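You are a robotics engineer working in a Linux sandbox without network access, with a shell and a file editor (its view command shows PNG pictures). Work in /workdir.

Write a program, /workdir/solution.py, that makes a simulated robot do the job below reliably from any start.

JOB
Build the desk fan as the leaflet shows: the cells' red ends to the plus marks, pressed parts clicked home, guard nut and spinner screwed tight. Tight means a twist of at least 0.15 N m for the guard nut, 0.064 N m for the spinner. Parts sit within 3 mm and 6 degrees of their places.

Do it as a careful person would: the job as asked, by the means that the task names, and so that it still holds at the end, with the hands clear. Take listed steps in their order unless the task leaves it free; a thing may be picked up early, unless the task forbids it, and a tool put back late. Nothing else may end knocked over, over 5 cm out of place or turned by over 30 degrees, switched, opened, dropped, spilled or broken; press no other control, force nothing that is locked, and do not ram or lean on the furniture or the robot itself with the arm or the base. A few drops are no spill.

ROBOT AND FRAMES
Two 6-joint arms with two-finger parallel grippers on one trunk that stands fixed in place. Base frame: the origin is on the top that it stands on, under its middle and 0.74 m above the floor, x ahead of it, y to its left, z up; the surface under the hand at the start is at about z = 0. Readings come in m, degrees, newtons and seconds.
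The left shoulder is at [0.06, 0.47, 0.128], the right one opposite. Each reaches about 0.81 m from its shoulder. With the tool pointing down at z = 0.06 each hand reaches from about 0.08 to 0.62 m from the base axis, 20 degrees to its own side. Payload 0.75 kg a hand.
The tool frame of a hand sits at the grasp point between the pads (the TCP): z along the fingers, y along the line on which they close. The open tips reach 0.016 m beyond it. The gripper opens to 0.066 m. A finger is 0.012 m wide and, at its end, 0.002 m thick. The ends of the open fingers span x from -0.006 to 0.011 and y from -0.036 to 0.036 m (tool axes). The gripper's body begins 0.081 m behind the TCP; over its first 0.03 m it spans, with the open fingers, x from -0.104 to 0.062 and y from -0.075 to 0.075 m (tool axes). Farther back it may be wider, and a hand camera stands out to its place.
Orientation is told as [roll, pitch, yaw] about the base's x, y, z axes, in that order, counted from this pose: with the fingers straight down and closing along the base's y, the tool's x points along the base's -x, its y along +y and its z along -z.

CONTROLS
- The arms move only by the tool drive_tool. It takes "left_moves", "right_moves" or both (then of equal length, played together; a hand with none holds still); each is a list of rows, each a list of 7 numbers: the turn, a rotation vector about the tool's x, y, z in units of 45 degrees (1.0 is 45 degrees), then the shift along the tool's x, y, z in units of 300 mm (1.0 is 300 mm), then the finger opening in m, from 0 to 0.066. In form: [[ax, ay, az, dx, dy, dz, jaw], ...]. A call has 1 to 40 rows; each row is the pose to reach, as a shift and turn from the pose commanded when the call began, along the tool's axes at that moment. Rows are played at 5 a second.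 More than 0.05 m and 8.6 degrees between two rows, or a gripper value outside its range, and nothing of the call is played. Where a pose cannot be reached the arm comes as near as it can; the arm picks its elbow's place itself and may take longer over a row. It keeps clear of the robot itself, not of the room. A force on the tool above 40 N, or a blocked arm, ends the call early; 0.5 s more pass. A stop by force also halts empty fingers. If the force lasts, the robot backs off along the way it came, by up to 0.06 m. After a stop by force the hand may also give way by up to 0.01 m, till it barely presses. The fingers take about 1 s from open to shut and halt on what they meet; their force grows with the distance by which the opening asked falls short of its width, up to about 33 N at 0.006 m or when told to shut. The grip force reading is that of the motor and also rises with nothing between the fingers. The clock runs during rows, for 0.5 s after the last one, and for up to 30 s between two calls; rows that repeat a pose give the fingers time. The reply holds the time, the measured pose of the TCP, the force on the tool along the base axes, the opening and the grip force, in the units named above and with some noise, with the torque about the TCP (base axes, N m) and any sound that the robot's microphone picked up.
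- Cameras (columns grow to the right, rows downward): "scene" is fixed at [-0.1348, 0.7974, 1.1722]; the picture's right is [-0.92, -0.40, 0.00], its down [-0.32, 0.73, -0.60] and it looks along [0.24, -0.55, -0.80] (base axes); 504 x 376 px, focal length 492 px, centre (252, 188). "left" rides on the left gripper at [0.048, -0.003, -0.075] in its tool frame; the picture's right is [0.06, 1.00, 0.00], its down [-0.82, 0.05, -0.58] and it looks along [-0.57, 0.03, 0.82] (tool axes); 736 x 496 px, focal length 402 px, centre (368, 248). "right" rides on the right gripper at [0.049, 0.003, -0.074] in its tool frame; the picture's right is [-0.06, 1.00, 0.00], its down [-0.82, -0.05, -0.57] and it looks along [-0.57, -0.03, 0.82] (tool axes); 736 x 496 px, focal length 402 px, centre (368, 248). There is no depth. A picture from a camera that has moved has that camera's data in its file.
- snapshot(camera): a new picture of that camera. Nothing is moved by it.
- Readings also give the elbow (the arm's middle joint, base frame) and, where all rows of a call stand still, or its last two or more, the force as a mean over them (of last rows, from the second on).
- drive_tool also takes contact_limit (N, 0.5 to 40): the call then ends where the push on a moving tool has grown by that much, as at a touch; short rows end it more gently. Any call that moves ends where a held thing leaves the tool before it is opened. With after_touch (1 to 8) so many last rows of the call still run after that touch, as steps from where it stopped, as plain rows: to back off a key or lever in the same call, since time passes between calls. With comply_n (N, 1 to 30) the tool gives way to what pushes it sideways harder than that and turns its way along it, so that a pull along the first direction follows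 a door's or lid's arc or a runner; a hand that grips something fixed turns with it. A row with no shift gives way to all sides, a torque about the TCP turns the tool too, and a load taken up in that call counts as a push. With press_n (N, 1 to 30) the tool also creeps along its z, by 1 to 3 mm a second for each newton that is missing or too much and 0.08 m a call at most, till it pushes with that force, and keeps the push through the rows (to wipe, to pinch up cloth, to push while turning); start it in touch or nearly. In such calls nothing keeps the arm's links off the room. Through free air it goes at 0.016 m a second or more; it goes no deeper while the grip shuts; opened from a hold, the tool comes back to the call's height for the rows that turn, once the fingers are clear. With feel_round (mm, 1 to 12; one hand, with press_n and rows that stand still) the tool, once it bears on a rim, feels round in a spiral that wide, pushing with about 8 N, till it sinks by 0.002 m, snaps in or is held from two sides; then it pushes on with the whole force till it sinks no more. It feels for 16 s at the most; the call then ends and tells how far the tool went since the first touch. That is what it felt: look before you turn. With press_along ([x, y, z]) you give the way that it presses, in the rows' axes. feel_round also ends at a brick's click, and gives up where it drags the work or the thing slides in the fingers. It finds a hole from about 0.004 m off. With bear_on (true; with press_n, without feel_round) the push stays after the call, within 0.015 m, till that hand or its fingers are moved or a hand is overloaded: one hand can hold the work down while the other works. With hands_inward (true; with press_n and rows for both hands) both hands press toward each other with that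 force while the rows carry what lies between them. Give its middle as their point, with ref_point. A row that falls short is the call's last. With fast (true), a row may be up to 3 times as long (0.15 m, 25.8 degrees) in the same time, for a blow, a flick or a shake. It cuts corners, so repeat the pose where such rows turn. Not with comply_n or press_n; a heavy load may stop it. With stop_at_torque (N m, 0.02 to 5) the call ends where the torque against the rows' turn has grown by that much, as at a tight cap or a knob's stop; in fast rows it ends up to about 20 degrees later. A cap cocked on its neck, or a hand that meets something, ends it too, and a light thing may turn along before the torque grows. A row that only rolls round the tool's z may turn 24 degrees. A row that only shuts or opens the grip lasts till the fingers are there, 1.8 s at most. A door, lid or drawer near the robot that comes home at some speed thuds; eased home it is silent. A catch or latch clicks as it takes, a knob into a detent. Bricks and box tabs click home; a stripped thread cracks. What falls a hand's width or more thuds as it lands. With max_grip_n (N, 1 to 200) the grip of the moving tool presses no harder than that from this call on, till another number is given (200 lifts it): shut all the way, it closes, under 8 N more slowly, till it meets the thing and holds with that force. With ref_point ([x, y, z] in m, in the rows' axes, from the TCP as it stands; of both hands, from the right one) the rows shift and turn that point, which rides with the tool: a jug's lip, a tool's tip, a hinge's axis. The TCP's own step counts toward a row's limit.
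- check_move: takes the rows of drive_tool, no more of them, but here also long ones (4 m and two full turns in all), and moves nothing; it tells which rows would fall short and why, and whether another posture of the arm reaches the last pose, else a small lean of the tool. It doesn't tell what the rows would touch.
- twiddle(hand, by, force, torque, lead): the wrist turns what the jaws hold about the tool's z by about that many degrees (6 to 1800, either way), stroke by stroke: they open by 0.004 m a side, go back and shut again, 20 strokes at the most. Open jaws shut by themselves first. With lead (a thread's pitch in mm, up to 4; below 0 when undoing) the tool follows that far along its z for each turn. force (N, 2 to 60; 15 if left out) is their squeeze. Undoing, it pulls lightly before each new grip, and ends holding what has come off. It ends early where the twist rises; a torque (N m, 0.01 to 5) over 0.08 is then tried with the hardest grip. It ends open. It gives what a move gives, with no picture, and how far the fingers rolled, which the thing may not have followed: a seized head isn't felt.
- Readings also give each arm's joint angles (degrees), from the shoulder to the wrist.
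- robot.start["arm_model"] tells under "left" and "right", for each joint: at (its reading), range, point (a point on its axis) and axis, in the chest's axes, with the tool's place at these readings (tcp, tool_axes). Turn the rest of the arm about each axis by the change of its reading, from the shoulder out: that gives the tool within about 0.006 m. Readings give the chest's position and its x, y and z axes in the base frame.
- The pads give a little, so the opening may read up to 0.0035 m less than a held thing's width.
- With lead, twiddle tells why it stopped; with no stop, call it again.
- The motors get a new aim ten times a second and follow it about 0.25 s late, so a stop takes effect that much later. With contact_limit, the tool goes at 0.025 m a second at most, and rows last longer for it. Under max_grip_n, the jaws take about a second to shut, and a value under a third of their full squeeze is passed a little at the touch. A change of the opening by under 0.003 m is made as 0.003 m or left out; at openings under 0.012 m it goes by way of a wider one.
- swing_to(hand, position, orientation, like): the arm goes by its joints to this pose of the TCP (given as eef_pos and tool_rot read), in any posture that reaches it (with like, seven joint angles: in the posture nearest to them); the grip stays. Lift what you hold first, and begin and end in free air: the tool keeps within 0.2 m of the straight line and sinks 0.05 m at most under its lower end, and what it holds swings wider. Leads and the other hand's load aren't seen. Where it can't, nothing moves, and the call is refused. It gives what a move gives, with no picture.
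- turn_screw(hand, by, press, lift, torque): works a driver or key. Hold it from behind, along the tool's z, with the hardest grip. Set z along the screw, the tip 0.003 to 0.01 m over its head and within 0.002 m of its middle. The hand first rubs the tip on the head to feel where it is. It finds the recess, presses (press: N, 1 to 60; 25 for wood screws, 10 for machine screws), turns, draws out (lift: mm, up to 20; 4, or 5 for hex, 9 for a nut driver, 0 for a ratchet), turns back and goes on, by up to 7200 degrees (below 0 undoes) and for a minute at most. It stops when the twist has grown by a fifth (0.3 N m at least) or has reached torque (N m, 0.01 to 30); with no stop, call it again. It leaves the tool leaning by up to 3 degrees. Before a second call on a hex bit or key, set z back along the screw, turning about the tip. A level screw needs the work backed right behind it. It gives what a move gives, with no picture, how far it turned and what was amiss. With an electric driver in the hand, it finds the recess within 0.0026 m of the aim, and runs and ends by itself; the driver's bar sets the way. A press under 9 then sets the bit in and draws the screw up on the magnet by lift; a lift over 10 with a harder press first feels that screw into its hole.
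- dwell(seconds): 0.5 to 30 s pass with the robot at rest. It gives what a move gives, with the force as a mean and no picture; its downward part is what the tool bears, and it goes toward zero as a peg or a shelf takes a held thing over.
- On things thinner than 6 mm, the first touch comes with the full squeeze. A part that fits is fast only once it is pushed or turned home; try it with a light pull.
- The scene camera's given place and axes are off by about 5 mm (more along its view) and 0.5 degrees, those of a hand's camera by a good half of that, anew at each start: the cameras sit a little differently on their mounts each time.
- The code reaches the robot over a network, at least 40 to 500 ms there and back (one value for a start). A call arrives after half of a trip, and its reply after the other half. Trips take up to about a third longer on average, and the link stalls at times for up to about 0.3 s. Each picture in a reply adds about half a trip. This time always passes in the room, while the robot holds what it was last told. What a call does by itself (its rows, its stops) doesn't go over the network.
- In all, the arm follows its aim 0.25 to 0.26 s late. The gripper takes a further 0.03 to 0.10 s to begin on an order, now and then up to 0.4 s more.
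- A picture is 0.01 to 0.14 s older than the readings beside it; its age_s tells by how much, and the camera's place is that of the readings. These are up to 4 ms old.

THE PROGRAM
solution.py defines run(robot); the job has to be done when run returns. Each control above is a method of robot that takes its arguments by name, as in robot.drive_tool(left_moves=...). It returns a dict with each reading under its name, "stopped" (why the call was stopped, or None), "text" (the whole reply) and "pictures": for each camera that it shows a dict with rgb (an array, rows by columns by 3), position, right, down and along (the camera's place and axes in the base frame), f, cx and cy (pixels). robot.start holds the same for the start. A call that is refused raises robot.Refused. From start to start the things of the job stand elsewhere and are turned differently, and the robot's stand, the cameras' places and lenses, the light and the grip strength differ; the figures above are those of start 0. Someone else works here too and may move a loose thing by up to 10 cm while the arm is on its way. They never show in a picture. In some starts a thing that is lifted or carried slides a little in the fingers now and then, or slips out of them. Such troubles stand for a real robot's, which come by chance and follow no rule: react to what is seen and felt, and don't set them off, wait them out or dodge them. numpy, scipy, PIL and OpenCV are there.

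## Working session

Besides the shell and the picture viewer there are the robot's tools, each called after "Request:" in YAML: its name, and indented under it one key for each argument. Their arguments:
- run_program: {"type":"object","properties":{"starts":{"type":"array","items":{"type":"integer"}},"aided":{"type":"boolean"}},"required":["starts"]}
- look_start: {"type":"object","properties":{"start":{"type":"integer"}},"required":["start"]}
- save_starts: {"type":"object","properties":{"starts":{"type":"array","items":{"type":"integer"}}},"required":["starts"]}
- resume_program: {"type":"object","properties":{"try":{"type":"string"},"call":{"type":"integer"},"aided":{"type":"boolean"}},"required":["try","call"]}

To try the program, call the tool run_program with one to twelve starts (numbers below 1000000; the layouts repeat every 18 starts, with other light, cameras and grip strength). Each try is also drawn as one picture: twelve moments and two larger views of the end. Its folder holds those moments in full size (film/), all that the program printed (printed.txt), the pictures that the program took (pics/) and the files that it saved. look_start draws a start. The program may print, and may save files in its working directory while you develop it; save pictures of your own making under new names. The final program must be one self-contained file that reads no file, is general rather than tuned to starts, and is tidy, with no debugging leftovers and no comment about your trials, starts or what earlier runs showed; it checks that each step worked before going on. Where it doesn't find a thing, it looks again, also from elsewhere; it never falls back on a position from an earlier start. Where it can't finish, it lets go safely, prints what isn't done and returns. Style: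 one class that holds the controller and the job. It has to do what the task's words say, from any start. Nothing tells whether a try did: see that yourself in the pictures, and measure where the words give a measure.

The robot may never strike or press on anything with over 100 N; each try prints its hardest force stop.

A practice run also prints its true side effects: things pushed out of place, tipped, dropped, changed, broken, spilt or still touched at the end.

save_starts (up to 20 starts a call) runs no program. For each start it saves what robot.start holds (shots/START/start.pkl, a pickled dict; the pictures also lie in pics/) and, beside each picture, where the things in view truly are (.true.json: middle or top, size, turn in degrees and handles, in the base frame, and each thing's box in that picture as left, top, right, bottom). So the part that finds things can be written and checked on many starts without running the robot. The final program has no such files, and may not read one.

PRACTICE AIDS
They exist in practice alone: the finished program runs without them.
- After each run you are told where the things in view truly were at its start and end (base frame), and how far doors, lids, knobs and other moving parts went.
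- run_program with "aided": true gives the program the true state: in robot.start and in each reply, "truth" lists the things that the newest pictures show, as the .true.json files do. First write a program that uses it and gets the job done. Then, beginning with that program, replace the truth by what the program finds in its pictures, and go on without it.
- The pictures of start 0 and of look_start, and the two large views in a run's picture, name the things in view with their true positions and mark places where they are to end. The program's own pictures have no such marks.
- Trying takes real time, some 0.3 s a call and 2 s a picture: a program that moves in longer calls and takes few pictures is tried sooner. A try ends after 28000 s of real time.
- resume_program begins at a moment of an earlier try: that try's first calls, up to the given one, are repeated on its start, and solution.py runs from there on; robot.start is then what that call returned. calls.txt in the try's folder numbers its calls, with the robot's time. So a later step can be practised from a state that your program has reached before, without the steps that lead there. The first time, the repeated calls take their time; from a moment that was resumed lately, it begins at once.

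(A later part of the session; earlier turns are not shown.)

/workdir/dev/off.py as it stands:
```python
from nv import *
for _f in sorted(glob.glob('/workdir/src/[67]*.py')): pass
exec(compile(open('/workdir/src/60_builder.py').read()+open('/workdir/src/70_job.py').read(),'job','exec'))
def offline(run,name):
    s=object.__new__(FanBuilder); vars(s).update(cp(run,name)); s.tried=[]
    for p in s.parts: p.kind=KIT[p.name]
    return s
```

```bash
cd /workdir; cat src/50_arm.py; cat dev/t80.py; cat dev/t66.py
```

```text
# ---------------------------------------------------------------- arms
# Joints: waist, shoulder, elbow, forearm roll, wrist pitch, wrist roll.

SHOULDERS = {"left": np.array([60.0, 470.0, 128.0]), "right": np.array([60.0, -470.0, 128.0])}
UPPER_ARM, FOREARM, WRIST, KINK = 305.85, 300.0, 199.8, 11.22
JOINT_ENDS = np.array([[-174, -103, 16, -174, 3, -174], [174, 69, 177, 174, 125, 174]])
JOINT_RANGE = np.array([[-170, -98, 26, -70, 18, -165], [170, 66, 170, 70, 122, 165]])
LEVEL_RANGE = np.array([[-170, -98, 26, -150, 30, -165], [170, 66, 170, 150, 115, 165]])
STIFFNESS = np.array([43, 265, 227, 10.4, 37, 10.4])  # N m per radian
PLAY = np.array([0.14, 1.05, 0.39, 0.13, 0.25, 0.2])
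SAG = np.array([0, -1.0, -0.3, 0, 0, 0])
STILL = np.array([0.015, 0.02, 0.03, 0.04, 0.04, 0.15])
LAZY = np.array([0, 0, 1.5, 0.5, 0, 0.4])
WIDEST = 66.0
FINGER_GREY = np.array([0.97, 1.0, 0.92])

# Balls (x, y, z, radius) that fill a shut finger and the rest of the hand, in the tool's frame.
FINGER_BALLS = np.array([(-1, 1, 16, 1.2), (7, 1, 16, 1.2), (-2.5, 3, 9, 2.5), (7.5, 3, 9, 2.5), (-4, 5.5, -1, 4.5),
                         (8, 5.5, -1, 4.5), (-7, 9, -14, 6.5), (9, 9, -14, 6.5), (-10, 13, -31, 9.5),
                         (10, 13, -31, 9.5), (-12, 15, -55, 15), (17, 15, -55, 15)])
HAND_BALLS = np.array([(0, -55, -103, 24), (0, -20, -103, 24), (0, 20, -103, 24), (0, 55, -103, 24), (42, 0, -92, 24),
                       (42, 0, -125, 26), (-45, 0, -115, 30), (-80, 0, -118, 30), (0, 0, -145, 45), (0, 0, -200, 45)])


def joint_frames(hand, q):
    """For each joint a frame on its axis, and last the tool's frame."""
    frames = [shift(*SHOULDERS[hand]) @ rot_z(q[0])]
    for link in (rot_y(q[1] + KINK), shift(z=UPPER_ARM) @ rot_y(q[2] - KINK), shift(z=FOREARM) @ rot_z(q[3]),
                 rot_y(q[4]), rot_z(q[5]), shift(z=WRIST)):
        frames.append(frames[-1] @ link)
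    return frames


def forward(hand, q):
    return joint_frames(hand, q)[-1]


def joint_twists(hand, q, frame):
    """How a frame that rides on the tool moves, in its own axes, per degree of each joint."""
    return np.column_stack([adjoint(inverse(frame) @ at)[:, 3 + axis]
                            for at, axis in zip(joint_frames(hand, q), (2, 1, 1, 2, 1, 2))])


def solve(hand, tool):
    """The joints that give the tool this pose; a pose beyond reach gets a straight arm."""
    wrist = carry(tool, (0, 0, -WRIST)) - SHOULDERS[hand]
    bend = np.arccos(np.clip((wrist @ wrist - UPPER_ARM ** 2 - FOREARM ** 2) / (2 * UPPER_ARM * FOREARM), -1, 1))
    lift = (np.arctan2(np.hypot(*wrist[:2]), wrist[2])
            - np.arctan2(FOREARM * np.sin(bend), UPPER_ARM + FOREARM * np.cos(bend)))
    rest = inverse(rot_z(bearing(wrist)) @ rot_y(np.degrees(lift + bend))) @ tool
    return np.r_[bearing(wrist), np.degrees(lift) - KINK, np.degrees(bend) + KINK, bearing(rest[:2, 2]),
                 tilt_of(rest), bearing((-rest[2, 0], rest[2, 1]))]


def from_base(arm, t):
    return norm(t[:2, 3] - SHOULDERS[arm.name][:2])


def slack(arm, tool, limits=JOINT_RANGE):
    """By how many degrees the nearest joint stays within its range; below zero the pose is out of reach.

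    The elbow's degrees count less: the straighter it is, the more of its friction reads as a force."""
    q = solve(arm.name, tool) - arm.offsets[:6]
    return min(((q - limits[0]) / (1, 1, 3, 1, 1, 1)).min(), (limits[1] - q).min(), (from_base(arm, tool) - 100) / 4)


def aimed(arm, goal, q, movers):
    """The joints q, with the movers so changed that the finger tips, or the part that they hold, lie as at the goal.

    Two movers leave the height as it comes."""
    q, frame, count = q.copy(), arm.grip if arm.part else TIPS, len(movers)
    for _ in range(2):
        at = shift(*(forward(arm.name, q) @ frame)[:3, 3])
        q[movers] += np.linalg.solve(joint_twists(arm.name, q, at)[:count, movers], (goal @ frame - at)[:count, 3])
    return q


def straight(hand, start, end, count):
    """Joints along the tool's straight way from one pose to another."""
    turn = turn_of(inverse(start) @ end)
    return [solve(hand, pose((start @ spin(k * turn))[:3, :3], start[:3, 3] + k * (end[:3, 3] - start[:3, 3])))
            for k in np.linspace(0, 1, count + 1)]


def paced(hand, path, speed):
    """The path's points for one row after the other: about `speed` mm apart, and easing in and out."""
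    path = np.array(path)
    steps = np.abs(np.diff(path, axis=0))
    tools = [forward(hand, q) for q in path]
    moves = np.array([twist_of(inverse(a) @ b) for a, b in zip(tools, tools[1:])])
    cost = np.maximum(np.linalg.norm(moves[:, :3], axis=1) / speed,
                      np.maximum(np.linalg.norm(moves[:, 3:], axis=1), steps.max(1)) / 7.5)
    marks = np.r_[0, np.cumsum(cost + 1e-6)]
    count = int(np.ceil(marks[-1])) + (2 if marks[-1] > 2 else 0)
    rates = np.minimum(np.minimum(np.arange(1, count + 1), np.arange(count, 0, -1)) / 3, 1)
    return [np.array([np.interp(m, marks, joint) for joint in path.T]) for m in np.cumsum(rates) / rates.sum() * marks[-1]]


def hand_balls(gap):
    finger = FINGER_BALLS + (0, gap / 2, 0, 0)
    return np.vstack([finger, finger * (1, -1, 1, 1), HAND_BALLS])


def finger_corners(gap, side, z):
    """The corners of a finger's cross-section at a place along the tool."""
    middle, share = TIPS[0, 3], (TIPS[2, 3] - z) / 46
    return rectangle(middle - 5 - 16.1 * share, middle + 5 + 9.5 * share,
                     side * (gap / 2 + 4.5 * share), side * (gap / 2 + 1.8 + 19.8 * share), z)


def fingers_shape(gap):
    fingers = [solid(finger_corners(gap, s, TIPS[2, 3]) + finger_corners(gap, s, -29), DARK) for s in (1, -1)]
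    both = trimmed(shape(*fingers), lambda x, y, z: z > -19)
    both.edges[:, 12] = 0
    return both


def finger_mask(view, tool, gap):
    """The pixels that the fingers hide."""
    mask = np.zeros(view.image.shape[:2], np.uint8)
    for s in (1, -1):
        root = [c for z in (-43, -70) for c in rectangle(-26, 32, s * (gap / 2 + 5), s * (gap / 2 + 27), z)]
        for corners in (finger_corners(gap, s, TIPS[2, 3]) + finger_corners(gap, s, -43), finger_corners(gap, s, -32) + root):
            pixels = np.clip(project(view, carry(tool, corners)), -5000, 5000)
            cv2.fillConvexPoly(mask, cv2.convexHull(np.round(pixels).astype(np.int32)), 1)
    return cv2.dilate(mask, np.ones((9, 9)))


def white_balance(view, tool, gap):
    """The gains that take the camera's colour cast away, going by the grey of the fingers."""
    colour = np.median(view.image[cv2.erode(finger_mask(view, tool, gap), np.ones((41, 41))) > 0], axis=0)
    return FINGER_GREY * colour[1] / colour


# ---------------------------------------------------------------- calibration
# The joints read a little off and the cameras sit a little off. Both are constant, so they follow
# from sightings of things that stand still on the mat, and of the fingers.

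OFFSET_SIGMAS = np.r_[1.5, 1.0, 1.0, 3.5, 3.5, 3.5, 4, 4, 4, 0.35, 0.35, 0.35]
SIGHT_SIGMAS = np.array([0.35, 0.35, 0.35, 0.08, 0.08, 0.08])


def sighting(samples, noise=SIGHT_SIGMAS):
    """What the view tells of the body's pose as seen from the camera.

    Its `spot` is to stand for the body's place on the mat; it stays None for the fingers."""
    view, item = samples.view, samples.body
    gaps, weights = misfit(samples, 0.8)
    slopes = sensitivities(samples)[0] * np.sqrt(weights / 2.5)[:, None]
    known, pull = slopes.T @ slopes, slopes.T @ (gaps * np.sqrt(weights / 2.5))
    relative = inverse(view.pose) @ item.pose
    size_error = (0.3 + 3 * ramp(relative[2, 3], 220, 300)) / np.ptp(samples.pixels, axis=0).max()
    blur = noise + (0, 0, size_error * relative[2, 3], 0, 0, 0)
    spread = adjoint(inverse(relative)) * blur
    soften = np.linalg.inv(np.eye(6) + known @ spread @ spread.T)
    return SimpleNamespace(arm=view.arm, joints=view.joints, relative=relative, known=soften @ known, pull=soften @ pull,
                           spot=None)


def camera_of(arm, joints):
    return forward(arm.name, joints + arm.offsets[:6]) @ arm.mount @ from_twist(arm.offsets[6:])


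def calibrate(arms, sightings):
    """Sets the arms' offsets and the spots' poses so that they explain the sightings."""
    spots = list({id(s.spot): s.spot for s in sightings if s.spot is not None}.values())
    start = {id(node): 12 * k for k, node in enumerate(arms)}
    start.update({id(spot): 12 * len(arms) + 6 * k for k, spot in enumerate(spots)})
    size = 12 * len(arms) + 6 * len(spots)
    for tolerance in (3000, 300, 60, 20, 20):
        matrix, vector = np.zeros((size, size)), np.zeros(size)

        def add(index, slopes, known, pull):
            matrix[np.ix_(index, index)] += slopes.T @ known @ slopes
            vector[index] += slopes.T @ pull

        for arm in arms:
            add(start[id(arm)] + np.arange(12), np.eye(12), np.diag(OFFSET_SIGMAS ** -2), -arm.offsets / OFFSET_SIGMAS ** 2)
        for spot in spots:
            firm = np.array([100, 100, 0.3, 0.1, 0.1, 30]) ** -2.0
            upright = twist_of(inverse(spot.pose) @ shift(*spot.pose[:2, 3]) @ rot_z(yaw_of(spot.pose)))
            add(start[id(spot)] + np.arange(6), np.eye(6), np.diag(firm), firm * upright)
        for s in sightings:
            joints, camera = s.joints + s.arm.offsets[:6], camera_of(s.arm, s.joints)
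            index = start[id(s.arm)] + np.arange(12)
            slopes = -np.c_[joint_twists(s.arm.name, joints, camera @ s.relative), adjoint(inverse(s.relative))]
            if s.spot is None:
                where, slopes[:, :6] = forward(s.arm.name, joints), 0
            else:
                where, index, slopes = s.spot.pose, np.r_[index, start[id(s.spot)] + np.arange(6)], np.c_[slopes, np.eye(6)]
            miss = twist_of(inverse(camera @ s.relative) @ where)
            s.misfit = miss @ s.known @ miss
            trust = 1 / (1 + s.misfit / tolerance)
            add(index, slopes, trust * s.known, trust * (s.pull - s.known @ miss))
        doubt = np.linalg.inv(matrix)
        change = doubt @ vector
        for arm in arms:
            own = slice(start[id(arm)], start[id(arm)] + 12)
            arm.offsets, arm.doubt = arm.offsets + change[own], doubt[own, own]
        for spot in spots:
            spot.pose = spot.pose @ from_twist(change[start[id(spot)]:][:6])


from off import *
# joints commanded (last two distinct rows) versus reached: t80.py run hand a b
log=pickle.load(open(f'/workdir/runs/{sys.argv[1]}/log.pkl','rb')); h=sys.argv[2]; a,b=int(sys.argv[3]),int(sys.argv[4])
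looks=[pickle.load(open(f,'rb')) for f in sorted(glob.glob(f'/workdir/runs/{sys.argv[1]}/[0-9]*_{h[0]}_*.pkl'))]
d=[x for x in looks if x['n']<=a][-1]; aim=d['arm']['aim']; q0=d['joints']; print('sag',d['arm']['sag'].round(2),'q',q0.round(0))
np.set_printoptions(precision=2,suppress=True,linewidth=200)
for n,name,kw,r in log:
    if d['n']<n<=b and h+'_moves' in kw and name=='drive_tool':
        rows=np.array(kw[h+'_moves']); A=[aim@from_twist(np.r_[x[3:6]*300,x[:3]*45]) for x in rows]; aim=A[-1]
        t=toolpose(r,h); q=solve(h,t); lead=solve(h,A[-2]); end=solve(h,aim); I=[1,2,4]
        if n>=a: print(n,len(rows),'lead',(lead-q0)[I],'end',(end-q0)[I],'moved',(q-q0)[I],'z %.1f'%t[2,3])
        q0=q
from off import *
log=pickle.load(open(f'/workdir/runs/{sys.argv[1]}/log.pkl','rb')); h=sys.argv[2]; a,b=int(sys.argv[3]),int(sys.argv[4])
prev=None
for n,name,kw,r in log:
    if a<=n<=b and h+'_eef_pos' in r:
        t=toolpose(r,h); q=solve(h,t); rows=np.array(kw.get(h+'_moves',[[0]*7]))
        print(n,name[:5],len(rows),'rows z',(rows[:5,5]*300).round(0),'p',t[:3,3].round(0),'q',q.round(1),'F',r[h+'_ft_force'],str(r['stopped'])[11:17] if r['stopped'] else '')
```

```bash
cd /workdir; for s in 324 330 326 331 325 338; do echo "== $s"; cat runs/033_start$s/printed.txt | head -12; grep -n "=====" runs/033_start$s/dev.txt | tr '\n' ' ' | sed 's/=====//g' | cut -c1-1500; echo; done; cat dev/devkit.py | head -120
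```

```text
== 324
Trouble with fitting the front guard: the front guard does not go in.
The fan is built.
1:[0 t0 r0 p0]  survey 3:[28 t58 r219 p12]  place_foot 21:[73 t184 r281 p25]  cell0 36:[128 t270 r336 p31]  cell1 52:[180 t343 r385 p37]  lid0 66:[214 t389 r421 p43]  knob0 81:[252 t443 r463 p49]  yoke0 98:[310 t522 r536 p55]  pod0 118:[355 t588 r594 p61]  backguard0 131:[389 t642 r648 p67]  nut0 164:[583 t1046 r1144 p84]  propeller0 178:[629 t1113 r1241 p91]  spinner0 210:[839 t1521 r1891 p107]  frontguard0 239:[928 t1654 r2024 p122]  clip0 264:[981 t1749 r2115 p131]  clip1 287:[1028 t1833 r2193 p140]  cap0 

== 330
Trouble with fitting the second cell: the fingers have not got hold of the cell.
Trouble with fitting the second cell: the cell is not where it was.
Trouble with fitting the second cell: the cell is not where it was.
Trouble with fitting the front guard: the front guard does not go in.
The fan is built.
1:[0 t0 r0 p0]  survey 3:[28 t54 r217 p12]  place_foot 21:[75 t177 r275 p25]  cell0 43:[145 t276 r338 p36]  cell1 76:[231 t397 r417 p48]  lid0 89:[274 t455 r460 p54]  knob0 104:[315 t507 r517 p60]  yoke0 122:[357 t564 r561 p66]  pod0 140:[414 t643 r626 p72]  backguard0 153:[454 t699 r676 p78]  nut0 189:[665 t1099 r1167 p95]  propeller0 204:[716 t1167 r1261 p103]  spinner0 239:[921 t1551 r1858 p120]  frontguard0 267:[1030 t1695 r1994 p135]  clip0 292:[1083 t1786 r2082 p144]  clip1 315:[1138 t1879 r2165 p153]  cap0 

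== 326
Trouble with fitting the pod: the pod does not go in.
The fan is built.
1:[0 t0 r0 p0]  survey 3:[28 t63 r236 p12]  place_foot 21:[71 t196 r301 p25]  cell0 37:[115 t270 r347 p31]  cell1 53:[164 t350 r402 p37]  lid0 67:[192 t398 r439 p43]  knob0 84:[232 t463 r490 p49]  yoke0 106:[301 t571 r585 p55]  pod0 141:[400 t730 r727 p70]  backguard0 154:[432 t786 r783 p76]  nut0 188:[621 t1211 r1349 p93]  propeller0 202:[659 t1279 r1449 p100]  spinner0 232:[826 t1655 r1969 p116]  frontguard0 245:[867 t1726 r2036 p123]  clip0 277:[931 t1844 r2135 p132]  clip1 299:[990 t1960 r2247 p141]  cap0 

== 331
Trouble with fitting the second cell: the cell does not go in.
Trouble with fitting the pod: the pod does not go in.
The fan is built.
1:[0 t0 r0 p0]  survey 3:[28 t61 r234 p12]  place_foot 33:[119 t258 r341 p35]  cell0 49:[166 t335 r389 p41]  cell1 81:[270 t492 r513 p56]  lid0 95:[303 t546 r565 p62]  knob0 109:[342 t603 r613 p68]  yoke0 126:[393 t687 r690 p74]  pod0 165:[498 t854 r842 p89]  backguard0 179:[543 t926 r903 p95]  nut0 211:[729 t1326 r1465 p111]  propeller0 227:[780 t1404 r1584 p118]  spinner0 262:[960 t1800 r2094 p134]  frontguard0 277:[1009 t1879 r2160 p141]  clip0 304:[1069 t1982 r2279 p150]  clip1 327:[1125 t2089 r2397 p159]  cap0 

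== 325
Trouble with fitting the cell: the cell sits askew.
The fan is built.
1:[0 t0 r0 p0]  survey 3:[28 t54 r219 p12]  place_foot 27:[93 t200 r298 p30]  cell0 73:[223 t368 r415 p54]  cell1 89:[268 t429 r460 p60]  lid0 104:[299 t469 r495 p66]  knob0 122:[352 t536 r559 p72]  yoke0 139:[392 t592 r602 p78]  pod0 159:[449 t671 r667 p84]  backguard0 172:[488 t726 r722 p90]  nut0 205:[664 t1084 r1187 p107]  propeller0 219:[712 t1152 r1289 p114]  spinner0 251:[887 t1497 r1840 p130]  frontguard0 264:[920 t1546 r1901 p137]  clip0 289:[977 t1636 r1982 p146]  clip1 312:[1033 t1731 r2077 p155]  cap0 

== 338
Trouble with fitting the second clip: the clip does not go in.
Trouble with fitting the second clip: the clip does not go in.
The fan is built.
1:[0 t0 r0 p0]  survey 3:[28 t59 r226 p12]  place_foot 27:[93 t216 r308 p30]  cell0 43:[149 t300 r363 p36]  cell1 55:[195 t371 r415 p42]  lid0 69:[237 t439 r464 p48]  knob0 83:[278 t497 r520 p54]  yoke0 99:[315 t554 r567 p60]  pod0 115:[352 t612 r615 p66]  backguard0 128:[389 t670 r667 p72]  nut0 162:[571 t1032 r1081 p89]  propeller0 176:[622 t1107 r1191 p96]  spinner0 207:[795 t1456 r1753 p112]  frontguard0 220:[829 t1512 r1823 p119]  clip0 244:[886 t1614 r1938 p128]  clip1 297:[1044 t1858 r2159 p153]  cap0 

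# ---- dev only
import pickle, time, sys, os, traceback
np.set_printoptions(suppress=True, linewidth=200, precision=1)
cv2.setNumThreads(1)
TRUE = {'weighted foot':'foot','long cell':'cell','battery lid':'lid','speed knob':'knob','yoke':'yoke','motor pod':'pod','back guard':'back guard','guard nut':'nut','three-blade propeller':'propeller','spinner':'spinner','front guard':'front guard','rim clip':'clip','centre cap':'cap'}
OUT = open('dev.txt', 'a')
def tp(t): return shift(t['centre'][0]*1000, t['centre'][1]*1000, 0) @ rot_z(t['yaw'])
class Spy:
    def __init__(s, robot): s._r = robot; s.start = robot.start; s.Refused = robot.Refused; s.n = 0; s.shot = None; s.log = []
    def __getattr__(s, name):
        def f(**kw):
            s.n += 1
            try: r = getattr(s._r, name)(**kw)
            except s.Refused as e: print('   #%d %s REFUSED %s' % (s.n, name, str(e)[:200]), file=OUT, flush=True); raise
            if name == 'snapshot': s.shot = r
            else: s.log.append((s.n, name, kw, {k: v for k, v in r.items() if k not in ('pictures', 'truth', 'text')}))
            extra = {k: v for k, v in r.items() if v and not (k.startswith(('left_', 'right_', 'chest', 'stopped in')) or 'joints allow' in k or k in ('text', 'clock', 'pictures', 'truth', 'stops so far'))}
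            if extra and name != 'snapshot' or 'heard' in extra: print('   #%d %s %s' % (s.n, name, str(extra)[:260]), file=OUT, flush=True)
            return r
        return f
class Dev(FanBuilder):
    met = 0
    def __init__(s, robot, resume=None):
        s.shots = 0; s.tag = ''; s.t0 = time.time(); s.detail = False
        if resume: s.robot = Spy(robot); s.restore('/workdir/runs/%s.pkl' % resume); s.call('dwell', seconds=0.5); s.robot.n = s.calls + 1
        else: super().__init__(Spy(robot))
    def look(s, arm):
        v = super().look(arm); s.shots += 1; v.name = '%03d_%s_%s' % (s.shots, arm.name[0], s.tag); v.truth = s.robot.shot.get('truth')
        p = s.robot.shot['pictures'][arm.name]; v.raw = p['rgb']
        pickle.dump(dict(pic=p, arm={k: x for k, x in vars(arm).items() if k != 'part'}, held=arm.part and arm.part.name, joints=v.joints, gap=v.gap, truth=v.truth, n=s.robot.n,
                         parts=[(q.name, 'fitted' if any(q is f for f in s.fan) else 'loose', q.pose, q.seat, q.rise) for q in s.parts], fan=[q.name for q in s.fan], tools={a.name: s.tool(a) for a in s.arms}), open(v.name + '.pkl', 'wb'))
        return v
    def say(s, *a): print('[%d t%.0f r%.0f p%d]' % (s.robot.n, s.reply['clock'], time.time() - s.t0, s.shots), *[round(float(x), 2) if isinstance(x, float) else x for x in a], file=OUT, flush=True)
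    def checkpoint(s, name):
        s.calls = s.robot.n; kinds = [p.kind for p in s.parts]
        for p in s.parts: p.kind = None
        pickle.dump({k: v for k, v in vars(s).items() if k not in ('robot', 'reply', 't0')}, open('cp_%s.pkl' % name, 'wb'))
        for p, k in zip(s.parts, kinds): p.kind = k
        s.say('=====', name)
    def restore(s, path):
        vars(s).update(pickle.load(open(path, 'rb')))
        for p in s.parts: p.kind = KIT[p.name]
        for a in s.arms: a.balance = getattr(a, 'balance', np.ones(3))
    def persist(s, label, method, *a):
        s.tag = ''.join(map(str, a)).replace(' ', '') or method; s.checkpoint(s.tag); ok = super().persist(label, method, *a); s.truths(); return ok
    def recover(s): s.say('RECOVER after', s.why); return super().recover()
    def true_pose(s, part):
        c = [t for t in (s.robot.shot or {}).get('truth') or [] if TRUE.get(t['name']) == part.name]
        return min(c, key=lambda t: norm((tp(t) - part.pose)[:2, 3])) if c else None
    def truths(s):
        T = (s.robot.shot or {}).get('truth') or []; f = [t for t in T if t['name'] == 'weighted foot']
        if f and s.fan:
            F = inverse(tp(f[0])); s.say('  truth foot', f[0]['centre'][:2], f[0]['yaw'], [(TRUE[t['name']], *carry(F, 1000 * np.array(t['centre'])).round().astype(int).tolist(), round(wrap(t['yaw'] - f[0]['yaw']))) for t in T if TRUE.get(t['name']) in [p.name for p in s.fan[-2:]] and t is not f[0] and norm(carry(F, 1000 * np.array(t['centre']))[:2]) < 100])
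    def survey(s):
        super().survey(); s.say('walls', [int(w[0, 3]) for w in s.walls], 'fixtures', [np.r_[f.pose[:2, 3], 2 * f.kind.blocks[0, 2:4]].astype(int).tolist() for f in s.fixtures])
    def choose_site(s):
        t = super().choose_site(); s.say('site', (t @ on_axis(0))[:2, 3], yaw_of(t), [p.name for p in s.parts if p.name != 'foot' and s.hinders(p, t)]); return t
    def recalibrate(s, views=()):
        super().recalibrate(views)
        if not views: s.say('calib', *[a.offsets for a in s.arms], max(x.misfit for x in s.sightings))
    def take_stock(s, views, names):
        n = len(s.parts); super().take_stock(views, names)
        if s.site is not None: s.say('stock', names, [(p.name, p.pose[:3, 3].round()) for p in s.parts[n:]])
    def choose(s, part, goals):
        p = super().choose(part, goals)
        s.say('choose', part.name, part.pose[:3, 3], *(['NONE'] if p is None else [p.arm.name, 'lean %.0f gap %.0f score %.1f' % (180 - tilt_of(p.grasp), p.gap, p.score), 'q', solve(p.arm.name, part.pose @ p.grasp).round()]), *['met', s.met] * bool(s.met)); s.met = 0; return p
    def sight(s, view, thing, reach=0):
        f = super().sight(view, thing, reach)
        if s.site is not None and hasattr(thing, 'name'): s.say('  sight', thing.name, '%.2f %.2f %d' % (f.share, f.outline, f.count), '' if f.good else 'BAD', twist_of(inverse(thing.pose) @ f.pose)[[0, 1, 5]])
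        return f
    def measure_grip(s, view, again=True):
        g = view.arm.grip; f = super().measure_grip(view, again)
        s.say('  held %.2f %d' % (f.share, f.count), twist_of(inverse(TIPS) @ view.arm.grip @ inverse(g) @ TIPS), 'gap', view.gap); return f
    def sight_fan(s, view, doubtful=None):
        global fit
        old = s.fan[0].pose; keep = fit; got = []
        def spy(*a, **k): got.append(keep(*a, **k)); return got[-1]
        fit = spy
        try: r = super().sight_fan(view, doubtful)
        finally: fit = keep
        names = [p.name for p in s.fan] + ['?']
        s.say('  fan', '' if r else 'NOMATCH', ' '.join('%s %.2f/%d' % (n[:5], f.share, f.count) for n, f in zip(names, got[0]) if f.count > 15), twist_of(inverse(old) @ s.fan[0].pose)[[0, 1, 2, 5]],
              *(['miss', doubtful.name, twist_of(inverse(raised(s.place_of(doubtful), doubtful.rise)) @ doubtful.pose), 'rise', float(doubtful.rise)] if doubtful is not None else []))
        return r
    def offs(s, arm):
        if arm.part and arm.part.seat is not None:
            return (s.tool(arm) @ arm.grip - s.place_of(arm.part))[:3, 3]
    def sink(s, arm, goal, **k):
        n = s.robot.n; super().sink(arm, goal, **k)
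        if s.robot.n - n > 9: s.say('  sink', s.robot.n - n, (s.tool(arm) - goal)[:3, 3])
    def creep(s, arm, goal, free=True):
        r = super().creep(arm, goal, free)
        if not free and s.offs(arm) is not None: s.trail = getattr(s, 'trail', []) + ['%.1f(%.1f)' % (s.offs(arm)[2], norm(s.offs(arm)[:2]))]
        return r
    def push(s, arm, force, over=None):
        r = super().push(arm, force, over)
        if over is not None:
            s.say('  push', arm.name[0], force, s.offs(arm) if s.offs(arm) is not None else (s.tool(arm) - over)[:3, 3], 'F', np.round(s.reply[arm.name + '_ft_force']), ' '.join(getattr(s, 'trail', []))); s.trail = []
        return r
    def twist(s, arm):
        m = super().twist(arm); key = s.robot.n
        if getattr(s, 'twisted', None) != key: s.twisted = key; s.twists = getattr(s, 'twists', []) + ['%.0f:%.2f' % (s.read_joints(arm)[5], m)]
        return m
    def stroke(s, arm, part, friction):
        z = s.tool(arm)[:3, 3]; r = super().stroke(arm, part, friction); s.say('  stroke', r, float(friction), ' '.join(s.twists), s.tool(arm)[:3, 3] - z); s.twists = []; return r
    def press(s, part): s.say('press', part.name, s.clicks_due()); super().press(part); s.say('pressed', s.clicks_due())
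    def pinch(s, part): s.say('pinch', s.clicks_due()); s.detail = True; super().pinch(part); s.detail = False; s.say('pinched', s.clicks_due())
    def trim(s, arm, goal, movers=(0, 4), free=True):
        m = s.miss(arm, goal); super().trim(arm, goal, movers, free)
        if s.detail: s.say('  trim', m, s.miss(arm, goal), 'q', s.joints(arm).round(), 'sag', arm.sag)
        if not free: s.trail = getattr(s, 'trail', []) + ['t(%.1f)' % norm(s.miss(arm, goal)[:2])]
    def set_jaw(s, arm, width):
        t = s.tool(arm); super().set_jaw(arm, width)
        if s.detail: s.say('  jaw', float(s.gap(arm)), 'moved', (s.tool(arm) - t)[:3, 3], 'F', np.round(s.reply[arm.name + '_ft_force']), s.reply[arm.name + '_finger_force'])
    def meets_itself(s, arm, tool, gap):
        r = super().meets_itself(arm, tool, gap)
        if r: s.met = getattr(s, 'met', 0) + 1
        return r
_init = Setback.__init__
def _note(e, *a): _init(e, *a); Dev.why = a[0]; print('   SETBACK', a[0], file=OUT, flush=True)
```

```bash
cd /workdir; sed -n '/===== pod0/,/===== backguard0/p' runs/033_start326/dev.txt | cut -c1-260; echo; echo ------; sed -n '/===== pod0/,/===== backguard0/p' runs/033_start331/dev.txt | cut -c1-260
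```

```text
[301 t571 r585 p55] ===== pod0
[301 t571 r585 p55] choose pod [ 334.9 -324.6    0. ] right lean 0 gap 66 score 12.7 q [ 28.   3. 124.   0.  53.  28.]
[304 t578 r590 p56]   sight pod 0.67 0.85 500  [-0.  -1.2 -0.1]
[306 t581 r593 p57]   sight pod 0.69 0.83 500  [-0.1  0.1 -0.1]
[316 t596 r602 p58]   held 0.77 500 [-0.1  0.1 -0.4  0.3 -0.1 -0.1] gap 50.8
[318 t600 r606 p59]   fan  foot 0.98/108 lid 0.85/258 knob 0.99/106 yoke 0.77/350 [ 0.7  0.1 -0.4  0. ]
[320 t604 r610 p60]   held 0.78 500 [-0.1 -0.  -0.   0.  -0.   0.1] gap 50.8
[320 t604 r610 p60]   fan  foot 0.98/100 lid 0.93/131 yoke 0.76/25 [-0.3 -0.3  0.6  0. ]
[324 t609 r615 p61]   held 0.79 500 [-0.  0.  0. -0. -0. -0.] gap 50.8
[324 t609 r615 p61]   fan  foot 0.99/95 lid 0.97/126 yoke 0.93/27 [ 0.6  0.1 -0.   0.3]
[334 t625 r631 p61]   sink 10 [-0.3 -0.2  1.2]
[346 t643 r648 p61]   push r 3 [ 0.5 -0.2 13.2] F [2. 5. 7.] 17.8(1.7) t(0.5) 16.0(0.5) 15.1(0.9) t(0.9) 13.8(1.1) t(0.9) 13.5(1.2) t(1.0) 13.8(0.1) 13.7(0.3)
[347 t644 r650 p61]   push r 7 [ 0.5 -0.2 12.9] F [ 2.  6. 11.] 
[348 t646 r652 p61]   push r 11 [ 0.5 -0.3 12.9] F [ 5. 11. 17.] 
[349 t646 r653 p62]   held 0.76 500 [-0.   0.   1.3  0.  -0.   0.1] gap 50.8
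   SETBACK the pod does not go in
[351 t651 r656 p62] RECOVER after the pod does not go in
[354 t656 r661 p63]   held 0.70 500 [ 0.  -0.   0.   0.1  0.  -0.1] gap 50.8
[362 t670 r670 p64]   sight pod 0.71 0.86 500  [-0.   0.3  4.9]
[362 t670 r670 p64] choose pod [ 340.2 -319.9    0. ] right lean 0 gap 66 score 12.8 q [ 28.   4. 123.   0.  53.  24.]
[364 t672 r673 p65]   sight pod 0.57 0.78 500  [0.1 0.2 0. ]
[366 t675 r675 p66]   sight pod 0.74 0.85 500  [-0.1 -0.5  0.1]
[376 t689 r685 p67]   held 0.71 500 [ 0.8 -0.1 -0.3  0.1 -0.   0.2] gap 50.8
[378 t694 r689 p68]   fan  foot 0.96/104 lid 0.80/257 knob 0.97/109 yoke 0.84/343 [-0.4  0.3 -0.6 -0.3]
[380 t697 r695 p69]   held 0.81 500 [-0.1 -0.   0.   0.   0.   0.1] gap 50.8
[380 t697 r695 p69]   fan  foot 0.99/98 lid 0.95/126 yoke 0.81/26 [-0.2  0.   0.6  0. ]
[383 t701 r698 p70]   held 0.81 500 [ 0.  0.  0. -0.  0. -0.] gap 50.8
[383 t701 r698 p70]   fan  foot 1.00/93 lid 1.00/125 yoke 0.76/25 [ 0.5 -0.2  0.3  0.2]
[393 t717 r714 p70]   push r 3 [ 0.4 -0.1  0.6] F [-2. -5.  5.] 13.6(0.5) 8.1(0.6) 0.8(0.2)
[394 t719 r716 p70]   push r 7 [ 0.4 -0.2  0.5] F [-1. -0. 12.] 
[395 t721 r718 p70]   push r 11 [ 0.4 -0.3  0.4] F [ 4. 10. 20.] 
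[396 t723 r720 p70]   push r 15 [ 0.4 -0.3  0.3] F [ 2.  7. 22.] 
   #397 drive_tool {'heard': 'snap'}
[397 t724 r723 p70]   push r 19 [ 0.2 -0.1 -0.5] F [ 6. 19. 29.] 
[400 t730 r727 p70]   truth foot [0.241, 0.037] -180.0 [('yoke', 0, 33, 50, 0), ('pod', -1, 33, 116, -179)]
[400 t730 r727 p70] ===== backguard0

------
[393 t687 r690 p74] ===== pod0
[397 t694 r694 p74] choose pod [ 214.1 -303.4    0. ] right lean 0 gap 66 score 12.5 q [ 48. -12. 141.   0.  51. -51.]
[399 t700 r698 p75]   sight pod 0.78 0.89 500  [ 0.3  1.8 -0.1]
[401 t702 r700 p76]   sight pod 0.76 0.89 500  [-0.2 -0.1  0.1]
[408 t712 r708 p77]   held 0.78 500 [-0.1 -0.1  1.1  0.2 -0.   0. ] gap 51.0
[410 t718 r713 p78]   fan  foot 0.93/119 lid 0.76/311 knob 0.81/147 yoke 0.71/350 [ 0.3  0.3 -0.2  0.2]
[412 t721 r718 p79]   held 0.83 500 [-0.  -0.  -0.   0.1 -0.   0. ] gap 51.0
[412 t721 r718 p79]   fan  foot 0.98/125 lid 0.87/171 yoke 0.75/67 [-0.2 -0.1  0.6 -0.1]
[415 t725 r721 p80]   held 0.78 500 [ 0.   0.   0.  -0.   0.   0.1] gap 51.0
[415 t725 r721 p80]   fan  foot 1.00/107 lid 0.89/160 knob 1.00/27 yoke 0.58/57 [-0.  -0.2  0.3  0.2]
[431 t749 r744 p80]   push r 3 [ 0.2 -1.3 10.9] F [-2. -2.  2.] 15.5(1.5) t(0.2) 14.7(0.3) 14.8(1.2) t(1.8) 9.9(0.4) 10.0(0.4) 10.1(0.3) 10.3(1.1) t(1.2)
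[432 t751 r746 p80]   push r 7 [ 0.1 -1.3 10.8] F [2. 5. 8.] 
[433 t752 r748 p80]   push r 11 [ 0.1 -0.5  9.2] F [0. 1. 9.] 
[434 t752 r749 p81]   held 0.77 500 [ 0.   0.1 -0.  -0.1  0.9 -0.1] gap 51.0
   SETBACK the pod does not go in
[436 t756 r753 p81] RECOVER after the pod does not go in
[439 t763 r760 p82]   held 0.81 500 [ 0.1 -0.   0.  -0.   0.4  0. ] gap 51.0
[452 t782 r776 p83]   sight pod 0.76 0.88 500  [-1.6  1.5  0.2]
[452 t782 r776 p83] choose pod [ 220.4 -280.1    0. ] right lean 0 gap 66 score 12.5 q [ 50.  -8. 137.   0.  51. -48.]
[454 t784 r778 p84]   sight pod 0.74 0.87 500  [ 0.2 -0.  -0. ]
[456 t786 r781 p85]   sight pod 0.71 0.81 500  [-0.2  0.4 -0. ]
[463 t796 r789 p86]   held 0.77 500 [ 0.5 -0.1  1.1  0.1  0.1  0. ] gap 51.0
[465 t801 r795 p87]   fan  foot 0.97/115 lid 0.76/317 knob 0.87/141 yoke 0.71/350 [-0.4  0.5 -0.8 -0.5]
[467 t805 r798 p88]   held 0.79 500 [-0.  -0.1 -0.   0.1  0.   0.1] gap 51.0
[467 t805 r799 p88]   fan  foot 0.99/122 lid 0.93/165 yoke 0.65/60 [-0.   0.1  0.6 -0. ]
[470 t808 r801 p89]   held 0.80 500 [ 0.  -0.  -0.  -0.   0.   0.1] gap 51.0
[470 t808 r802 p89]   fan  foot 0.99/109 lid 0.98/164 yoke 0.62/56 [ 0.  -0.4  0.   0.1]
[486 t832 r821 p89]   push r 3 [-1.1 -0.4  9.5] F [0. 3. 3.] 16.7(0.6) 14.7(0.4) 11.1(0.6) 10.6(0.9) t(0.6) 10.3(0.6) 11.2(1.7) t(0.2)
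[487 t834 r823 p89]   push r 3 [-1.1 -0.2  8.4] F [-2. -2.  3.] 
[488 t836 r824 p89]   push r 3 [-0.9 -0.3  6.9] F [3. 9. 4.] 
[489 t837 r827 p89]   push r 3 [-1.1 -0.1  5.9] F [3. 8. 5.] 
[490 t839 r829 p89]   push r 7 [-0.6 -0.4  2.3] F [2. 6. 5.] 
[491 t841 r831 p89]   push r 7 [-0.7 -0.5  1.1] F [0. 2. 7.] 
[492 t843 r834 p89]   push r 7 [-0.7 -0.5  1. ] F [2. 5. 9.] 
[493 t844 r835 p89]   push r 11 [-0.6 -0.5  0.7] F [ 1.  3. 12.] 
[494 t846 r837 p89]   push r 15 [-0.6 -0.5  0.7] F [ 4. 11. 19.] 
   #495 drive_tool {'heard': 'snap'}
[495 t848 r839 p89]   push r 19 [ 0.1 -0.4 -0.3] F [-1.  3. 17.] 
[498 t854 r842 p89]   truth foot [0.25, 0.04] 179.0 [('yoke', 0, 33, 50, -180), ('pod', 0, 34, 117, 0)]
[498 t854 r842 p89] ===== backguard0
```

```bash
cd /workdir; sed -n '/===== clip1/,/===== cap0/p' runs/033_start338/dev.txt | cut -c1-240
```

```text
[886 t1614 r1938 p128] ===== clip1
[889 t1616 r1939 p128] choose clip [ 213.3 -360.1    0. ] right lean 0 gap 35 score 14.0 q [ 36. -15. 150.   0.  46.  -3.]
[893 t1630 r1947 p129]   sight clip 0.72 0.98 103  [ 1.  -1.3  0. ]
[895 t1633 r1950 p130]   sight clip 0.85 1.00 128  [ 0.2 -0.7  0. ]
[903 t1642 r1957 p131]   held 0.82 66 [-0.1 -0.1 -0.4  0.   0.   0. ] gap 13.8
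[905 t1647 r1962 p132]   fan  foot 0.50/210 lid 0.11/85 yoke 0.47/98 pod 0.60/45 back  0.71/350 front 0.76/350 [ 1.2 -0.4 -0.2 -0.4]
[907 t1650 r1966 p133]   held 0.64 66 [-0.1 -0.   0.   0.  -0.  -0. ] gap 13.8
[907 t1650 r1967 p133]   fan  foot 0.55/116 back  0.74/288 front 0.80/350 [-0.9 -0.3  0.4  0.5]
[909 t1653 r1969 p134]   held 0.68 66 [ 0.  0.  0. -0. -0. -0.] gap 13.8
[909 t1653 r1969 p134]   fan  foot 0.49/111 back  0.63/242 front 0.77/350 [-0.2 -0.4 -0.1 -0.1]
[923 t1672 r1988 p134]   push r 3 [-0.1 -0.   8.9] F [-11. -20.  -3.] 9.2(0.3) 8.9(0.3) 9.4(0.5) 9.2(0.8) t(0.3)
   SETBACK the clip does not go in
[925 t1676 r1993 p134] RECOVER after the clip does not go in
[928 t1682 r2000 p135]   held 0.80 66 [-0. -0. -0.  0.  0.  0.] gap 13.8
[936 t1693 r2008 p136]   sight clip 0.77 1.00 128  [-0.   0.2  0. ]
[936 t1693 r2008 p136] choose clip [ 280.7 -359.5    0. ] right lean 0 gap 35 score 13.9 q [ 27.  -5. 139.   0.  46.   7.]
[938 t1695 r2010 p137]   sight clip 0.73 1.00 110  [0.2 0.4 0. ]
[940 t1698 r2012 p138]   sight clip 0.83 1.00 127  [ 0.1 -0.3 -0. ]
[947 t1706 r2017 p139]   held 0.81 67 [ 0.2 -0.1 -0.6 -0.   0.   0. ] gap 13.8
[949 t1711 r2021 p140]   fan  foot 0.44/207 lid 0.10/81 yoke 0.44/75 pod 0.82/28 back  0.69/350 front 0.78/350 [ 0.9  1.1 -0.5 -0.3]
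[951 t1714 r2025 p141]   held 0.70 66 [-0. -0.  0. -0. -0.  0.] gap 13.8
[951 t1714 r2025 p141]   fan  foot 0.50/116 back  0.68/262 front 0.81/350 [-0.7 -1.1  0.6  0.4]
[959 t1725 r2036 p142]   held 0.73 66 [-0.  0.  0. -0. -0.  0.] gap 13.8
[959 t1725 r2036 p142]   fan  foot 0.48/105 back  0.70/251 front 0.79/350 [ 0.1  0.5 -0.3  0. ]
[975 t1747 r2061 p142]   push r 3 [ 0.1 -0.4  8.7] F [-10. -18.  -4.] 9.9(1.4) t(0.3) 10.1(0.6) 8.7(1.0) t(0.2) 9.1(1.2) t(0.1)
   SETBACK the clip does not go in
[977 t1750 r2065 p142] RECOVER after the clip does not go in
[980 t1756 r2071 p143]   held 0.77 66 [-0.  0. -0. -0.  0.  0.] gap 13.8
[988 t1767 r2079 p144]   sight clip 0.78 1.00 127  [-0.4 -0.1 -0. ]
[988 t1767 r2079 p144] choose clip [ 280.3 -359.8    0. ] right lean 0 gap 35 score 13.9 q [ 27.  -5. 139.   0.  46. -12.]
[990 t1770 r2080 p145]   sight clip 0.80 1.00 123  [-0.1 -0.1  0. ]
[992 t1772 r2082 p146]   sight clip 0.80 1.00 128  [ 0.1 -0.2  0. ]
[1002 t1785 r2089 p147]   held 0.80 64 [ 0.8 -0.  -0.4 -0.   0.1 -0. ] gap 13.5
[1004 t1789 r2094 p148]   fan  foot 0.40/225 lid 0.17/86 yoke 0.39/109 pod 0.78/37 back  0.70/280 front 0.80/350 [ 0.7  0.1 -0.3 -0.2]
[1006 t1793 r2098 p149]   held 0.70 64 [-0. -0.  0. -0.  0. -0.] gap 13.5
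[1006 t1793 r2098 p149]   fan  foot 0.58/116 back  0.70/284 front 0.80/350 [-1.3 -0.3  0.5  0.2]
[1008 t1795 r2100 p150]   held 0.72 64 [-0.  0.  0. -0.  0. -0.] gap 13.5
[1008 t1795 r2100 p150]   fan  foot 0.48/108 back  0.69/245 front 0.82/350 [ 0.6  0.2 -0.1 -0.1]
[1020 t1811 r2113 p150]   sink 12 [-0.2  0.8  1.6]
[1026 t1820 r2123 p150]   push r 3 [-0.2 -0.2  2.7] F [-1. -3.  6.] 9.0(0.6) 3.5(0.6) 3.5(0.6) 3.0(0.4) 2.8(0.3)
[1030 t1825 r2128 p151]   fan  foot 0.55/118 back  0.68/262 front 0.81/350 clip 0.62/120 [-0.1 -0.2 -0.2  0.1] miss clip [-0.2 -0.3  1.3  0.5 -0.1  0. ] rise 2.2
[1030 t1825 r2128 p151] pinch 1
[1033 t1836 r2136 p152]   fan  foot 0.98/166 yoke 0.79/34 pod 0.89/88 back  0.68/281 nut 0.81/16 spinn 1.00/24 front 0.69/312 clip 0.49/75 [ 2.4  3.6 -0.  -0. ]
[1035 t1841 r2137 p152]   trim [-0.9 -0.5  0.6] [-1.2 -0.2  0.3] q [ -37.   31.  107. -101.   80. -131.] sag [-0.1 -1.3 -0.1 -0.4  0.1  0.2]
[1036 t1842 r2138 p152]   trim [-1.2 -0.2  0.3] [-0.5  0.   0.2] q [ -37.   31.  107. -101.   80. -131.] sag [-0.1 -1.2 -0.2 -0.4  0.1  0.1]
[1037 t1842 r2139 p153]   fan  foot 0.97/94 pod 0.52/46 back  0.69/266 spinn 0.41/54 front 0.68/302 clip 0.72/76 [ 0.1  0.1  0.1 -0.3]
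[1039 t1846 r2140 p153]   trim [-1.   2.  -1.6] [ 0.3  1.2 -0.1] q [ -39.   32.  105. -103.   78. -131.] sag [-0.2 -1.1 -0.6 -0.5  0.1  0.1]
[1040 t1847 r2141 p153]   trim [ 0.3  1.2 -0.1] [-0.4  0.5 -0.1] q [ -39.   32.  106. -104.   78. -131.] sag [-0.2 -1.1 -0.6 -0.5  0.1 -0. ]
   #1041 drive_tool {'heard': 'snap'}
[1041 t1853 r2153 p153]   jaw 22.1 moved [ 0.7 -0.7  1.7] F [-2.  3. -0.] 33.3
[1043 t1856 r2158 p153]   jaw 46.3 moved [-0. -0.  0.] F [ 1. -0. -1.] 0.0
[1044 t1858 r2159 p153] pinched 0
[1044 t1858 r2159 p153]   truth foot [0.224, 0.043] 178.0 [('clip', -77, 32, 137, -110)]
[1044 t1858 r2159 p153] ===== cap0
```

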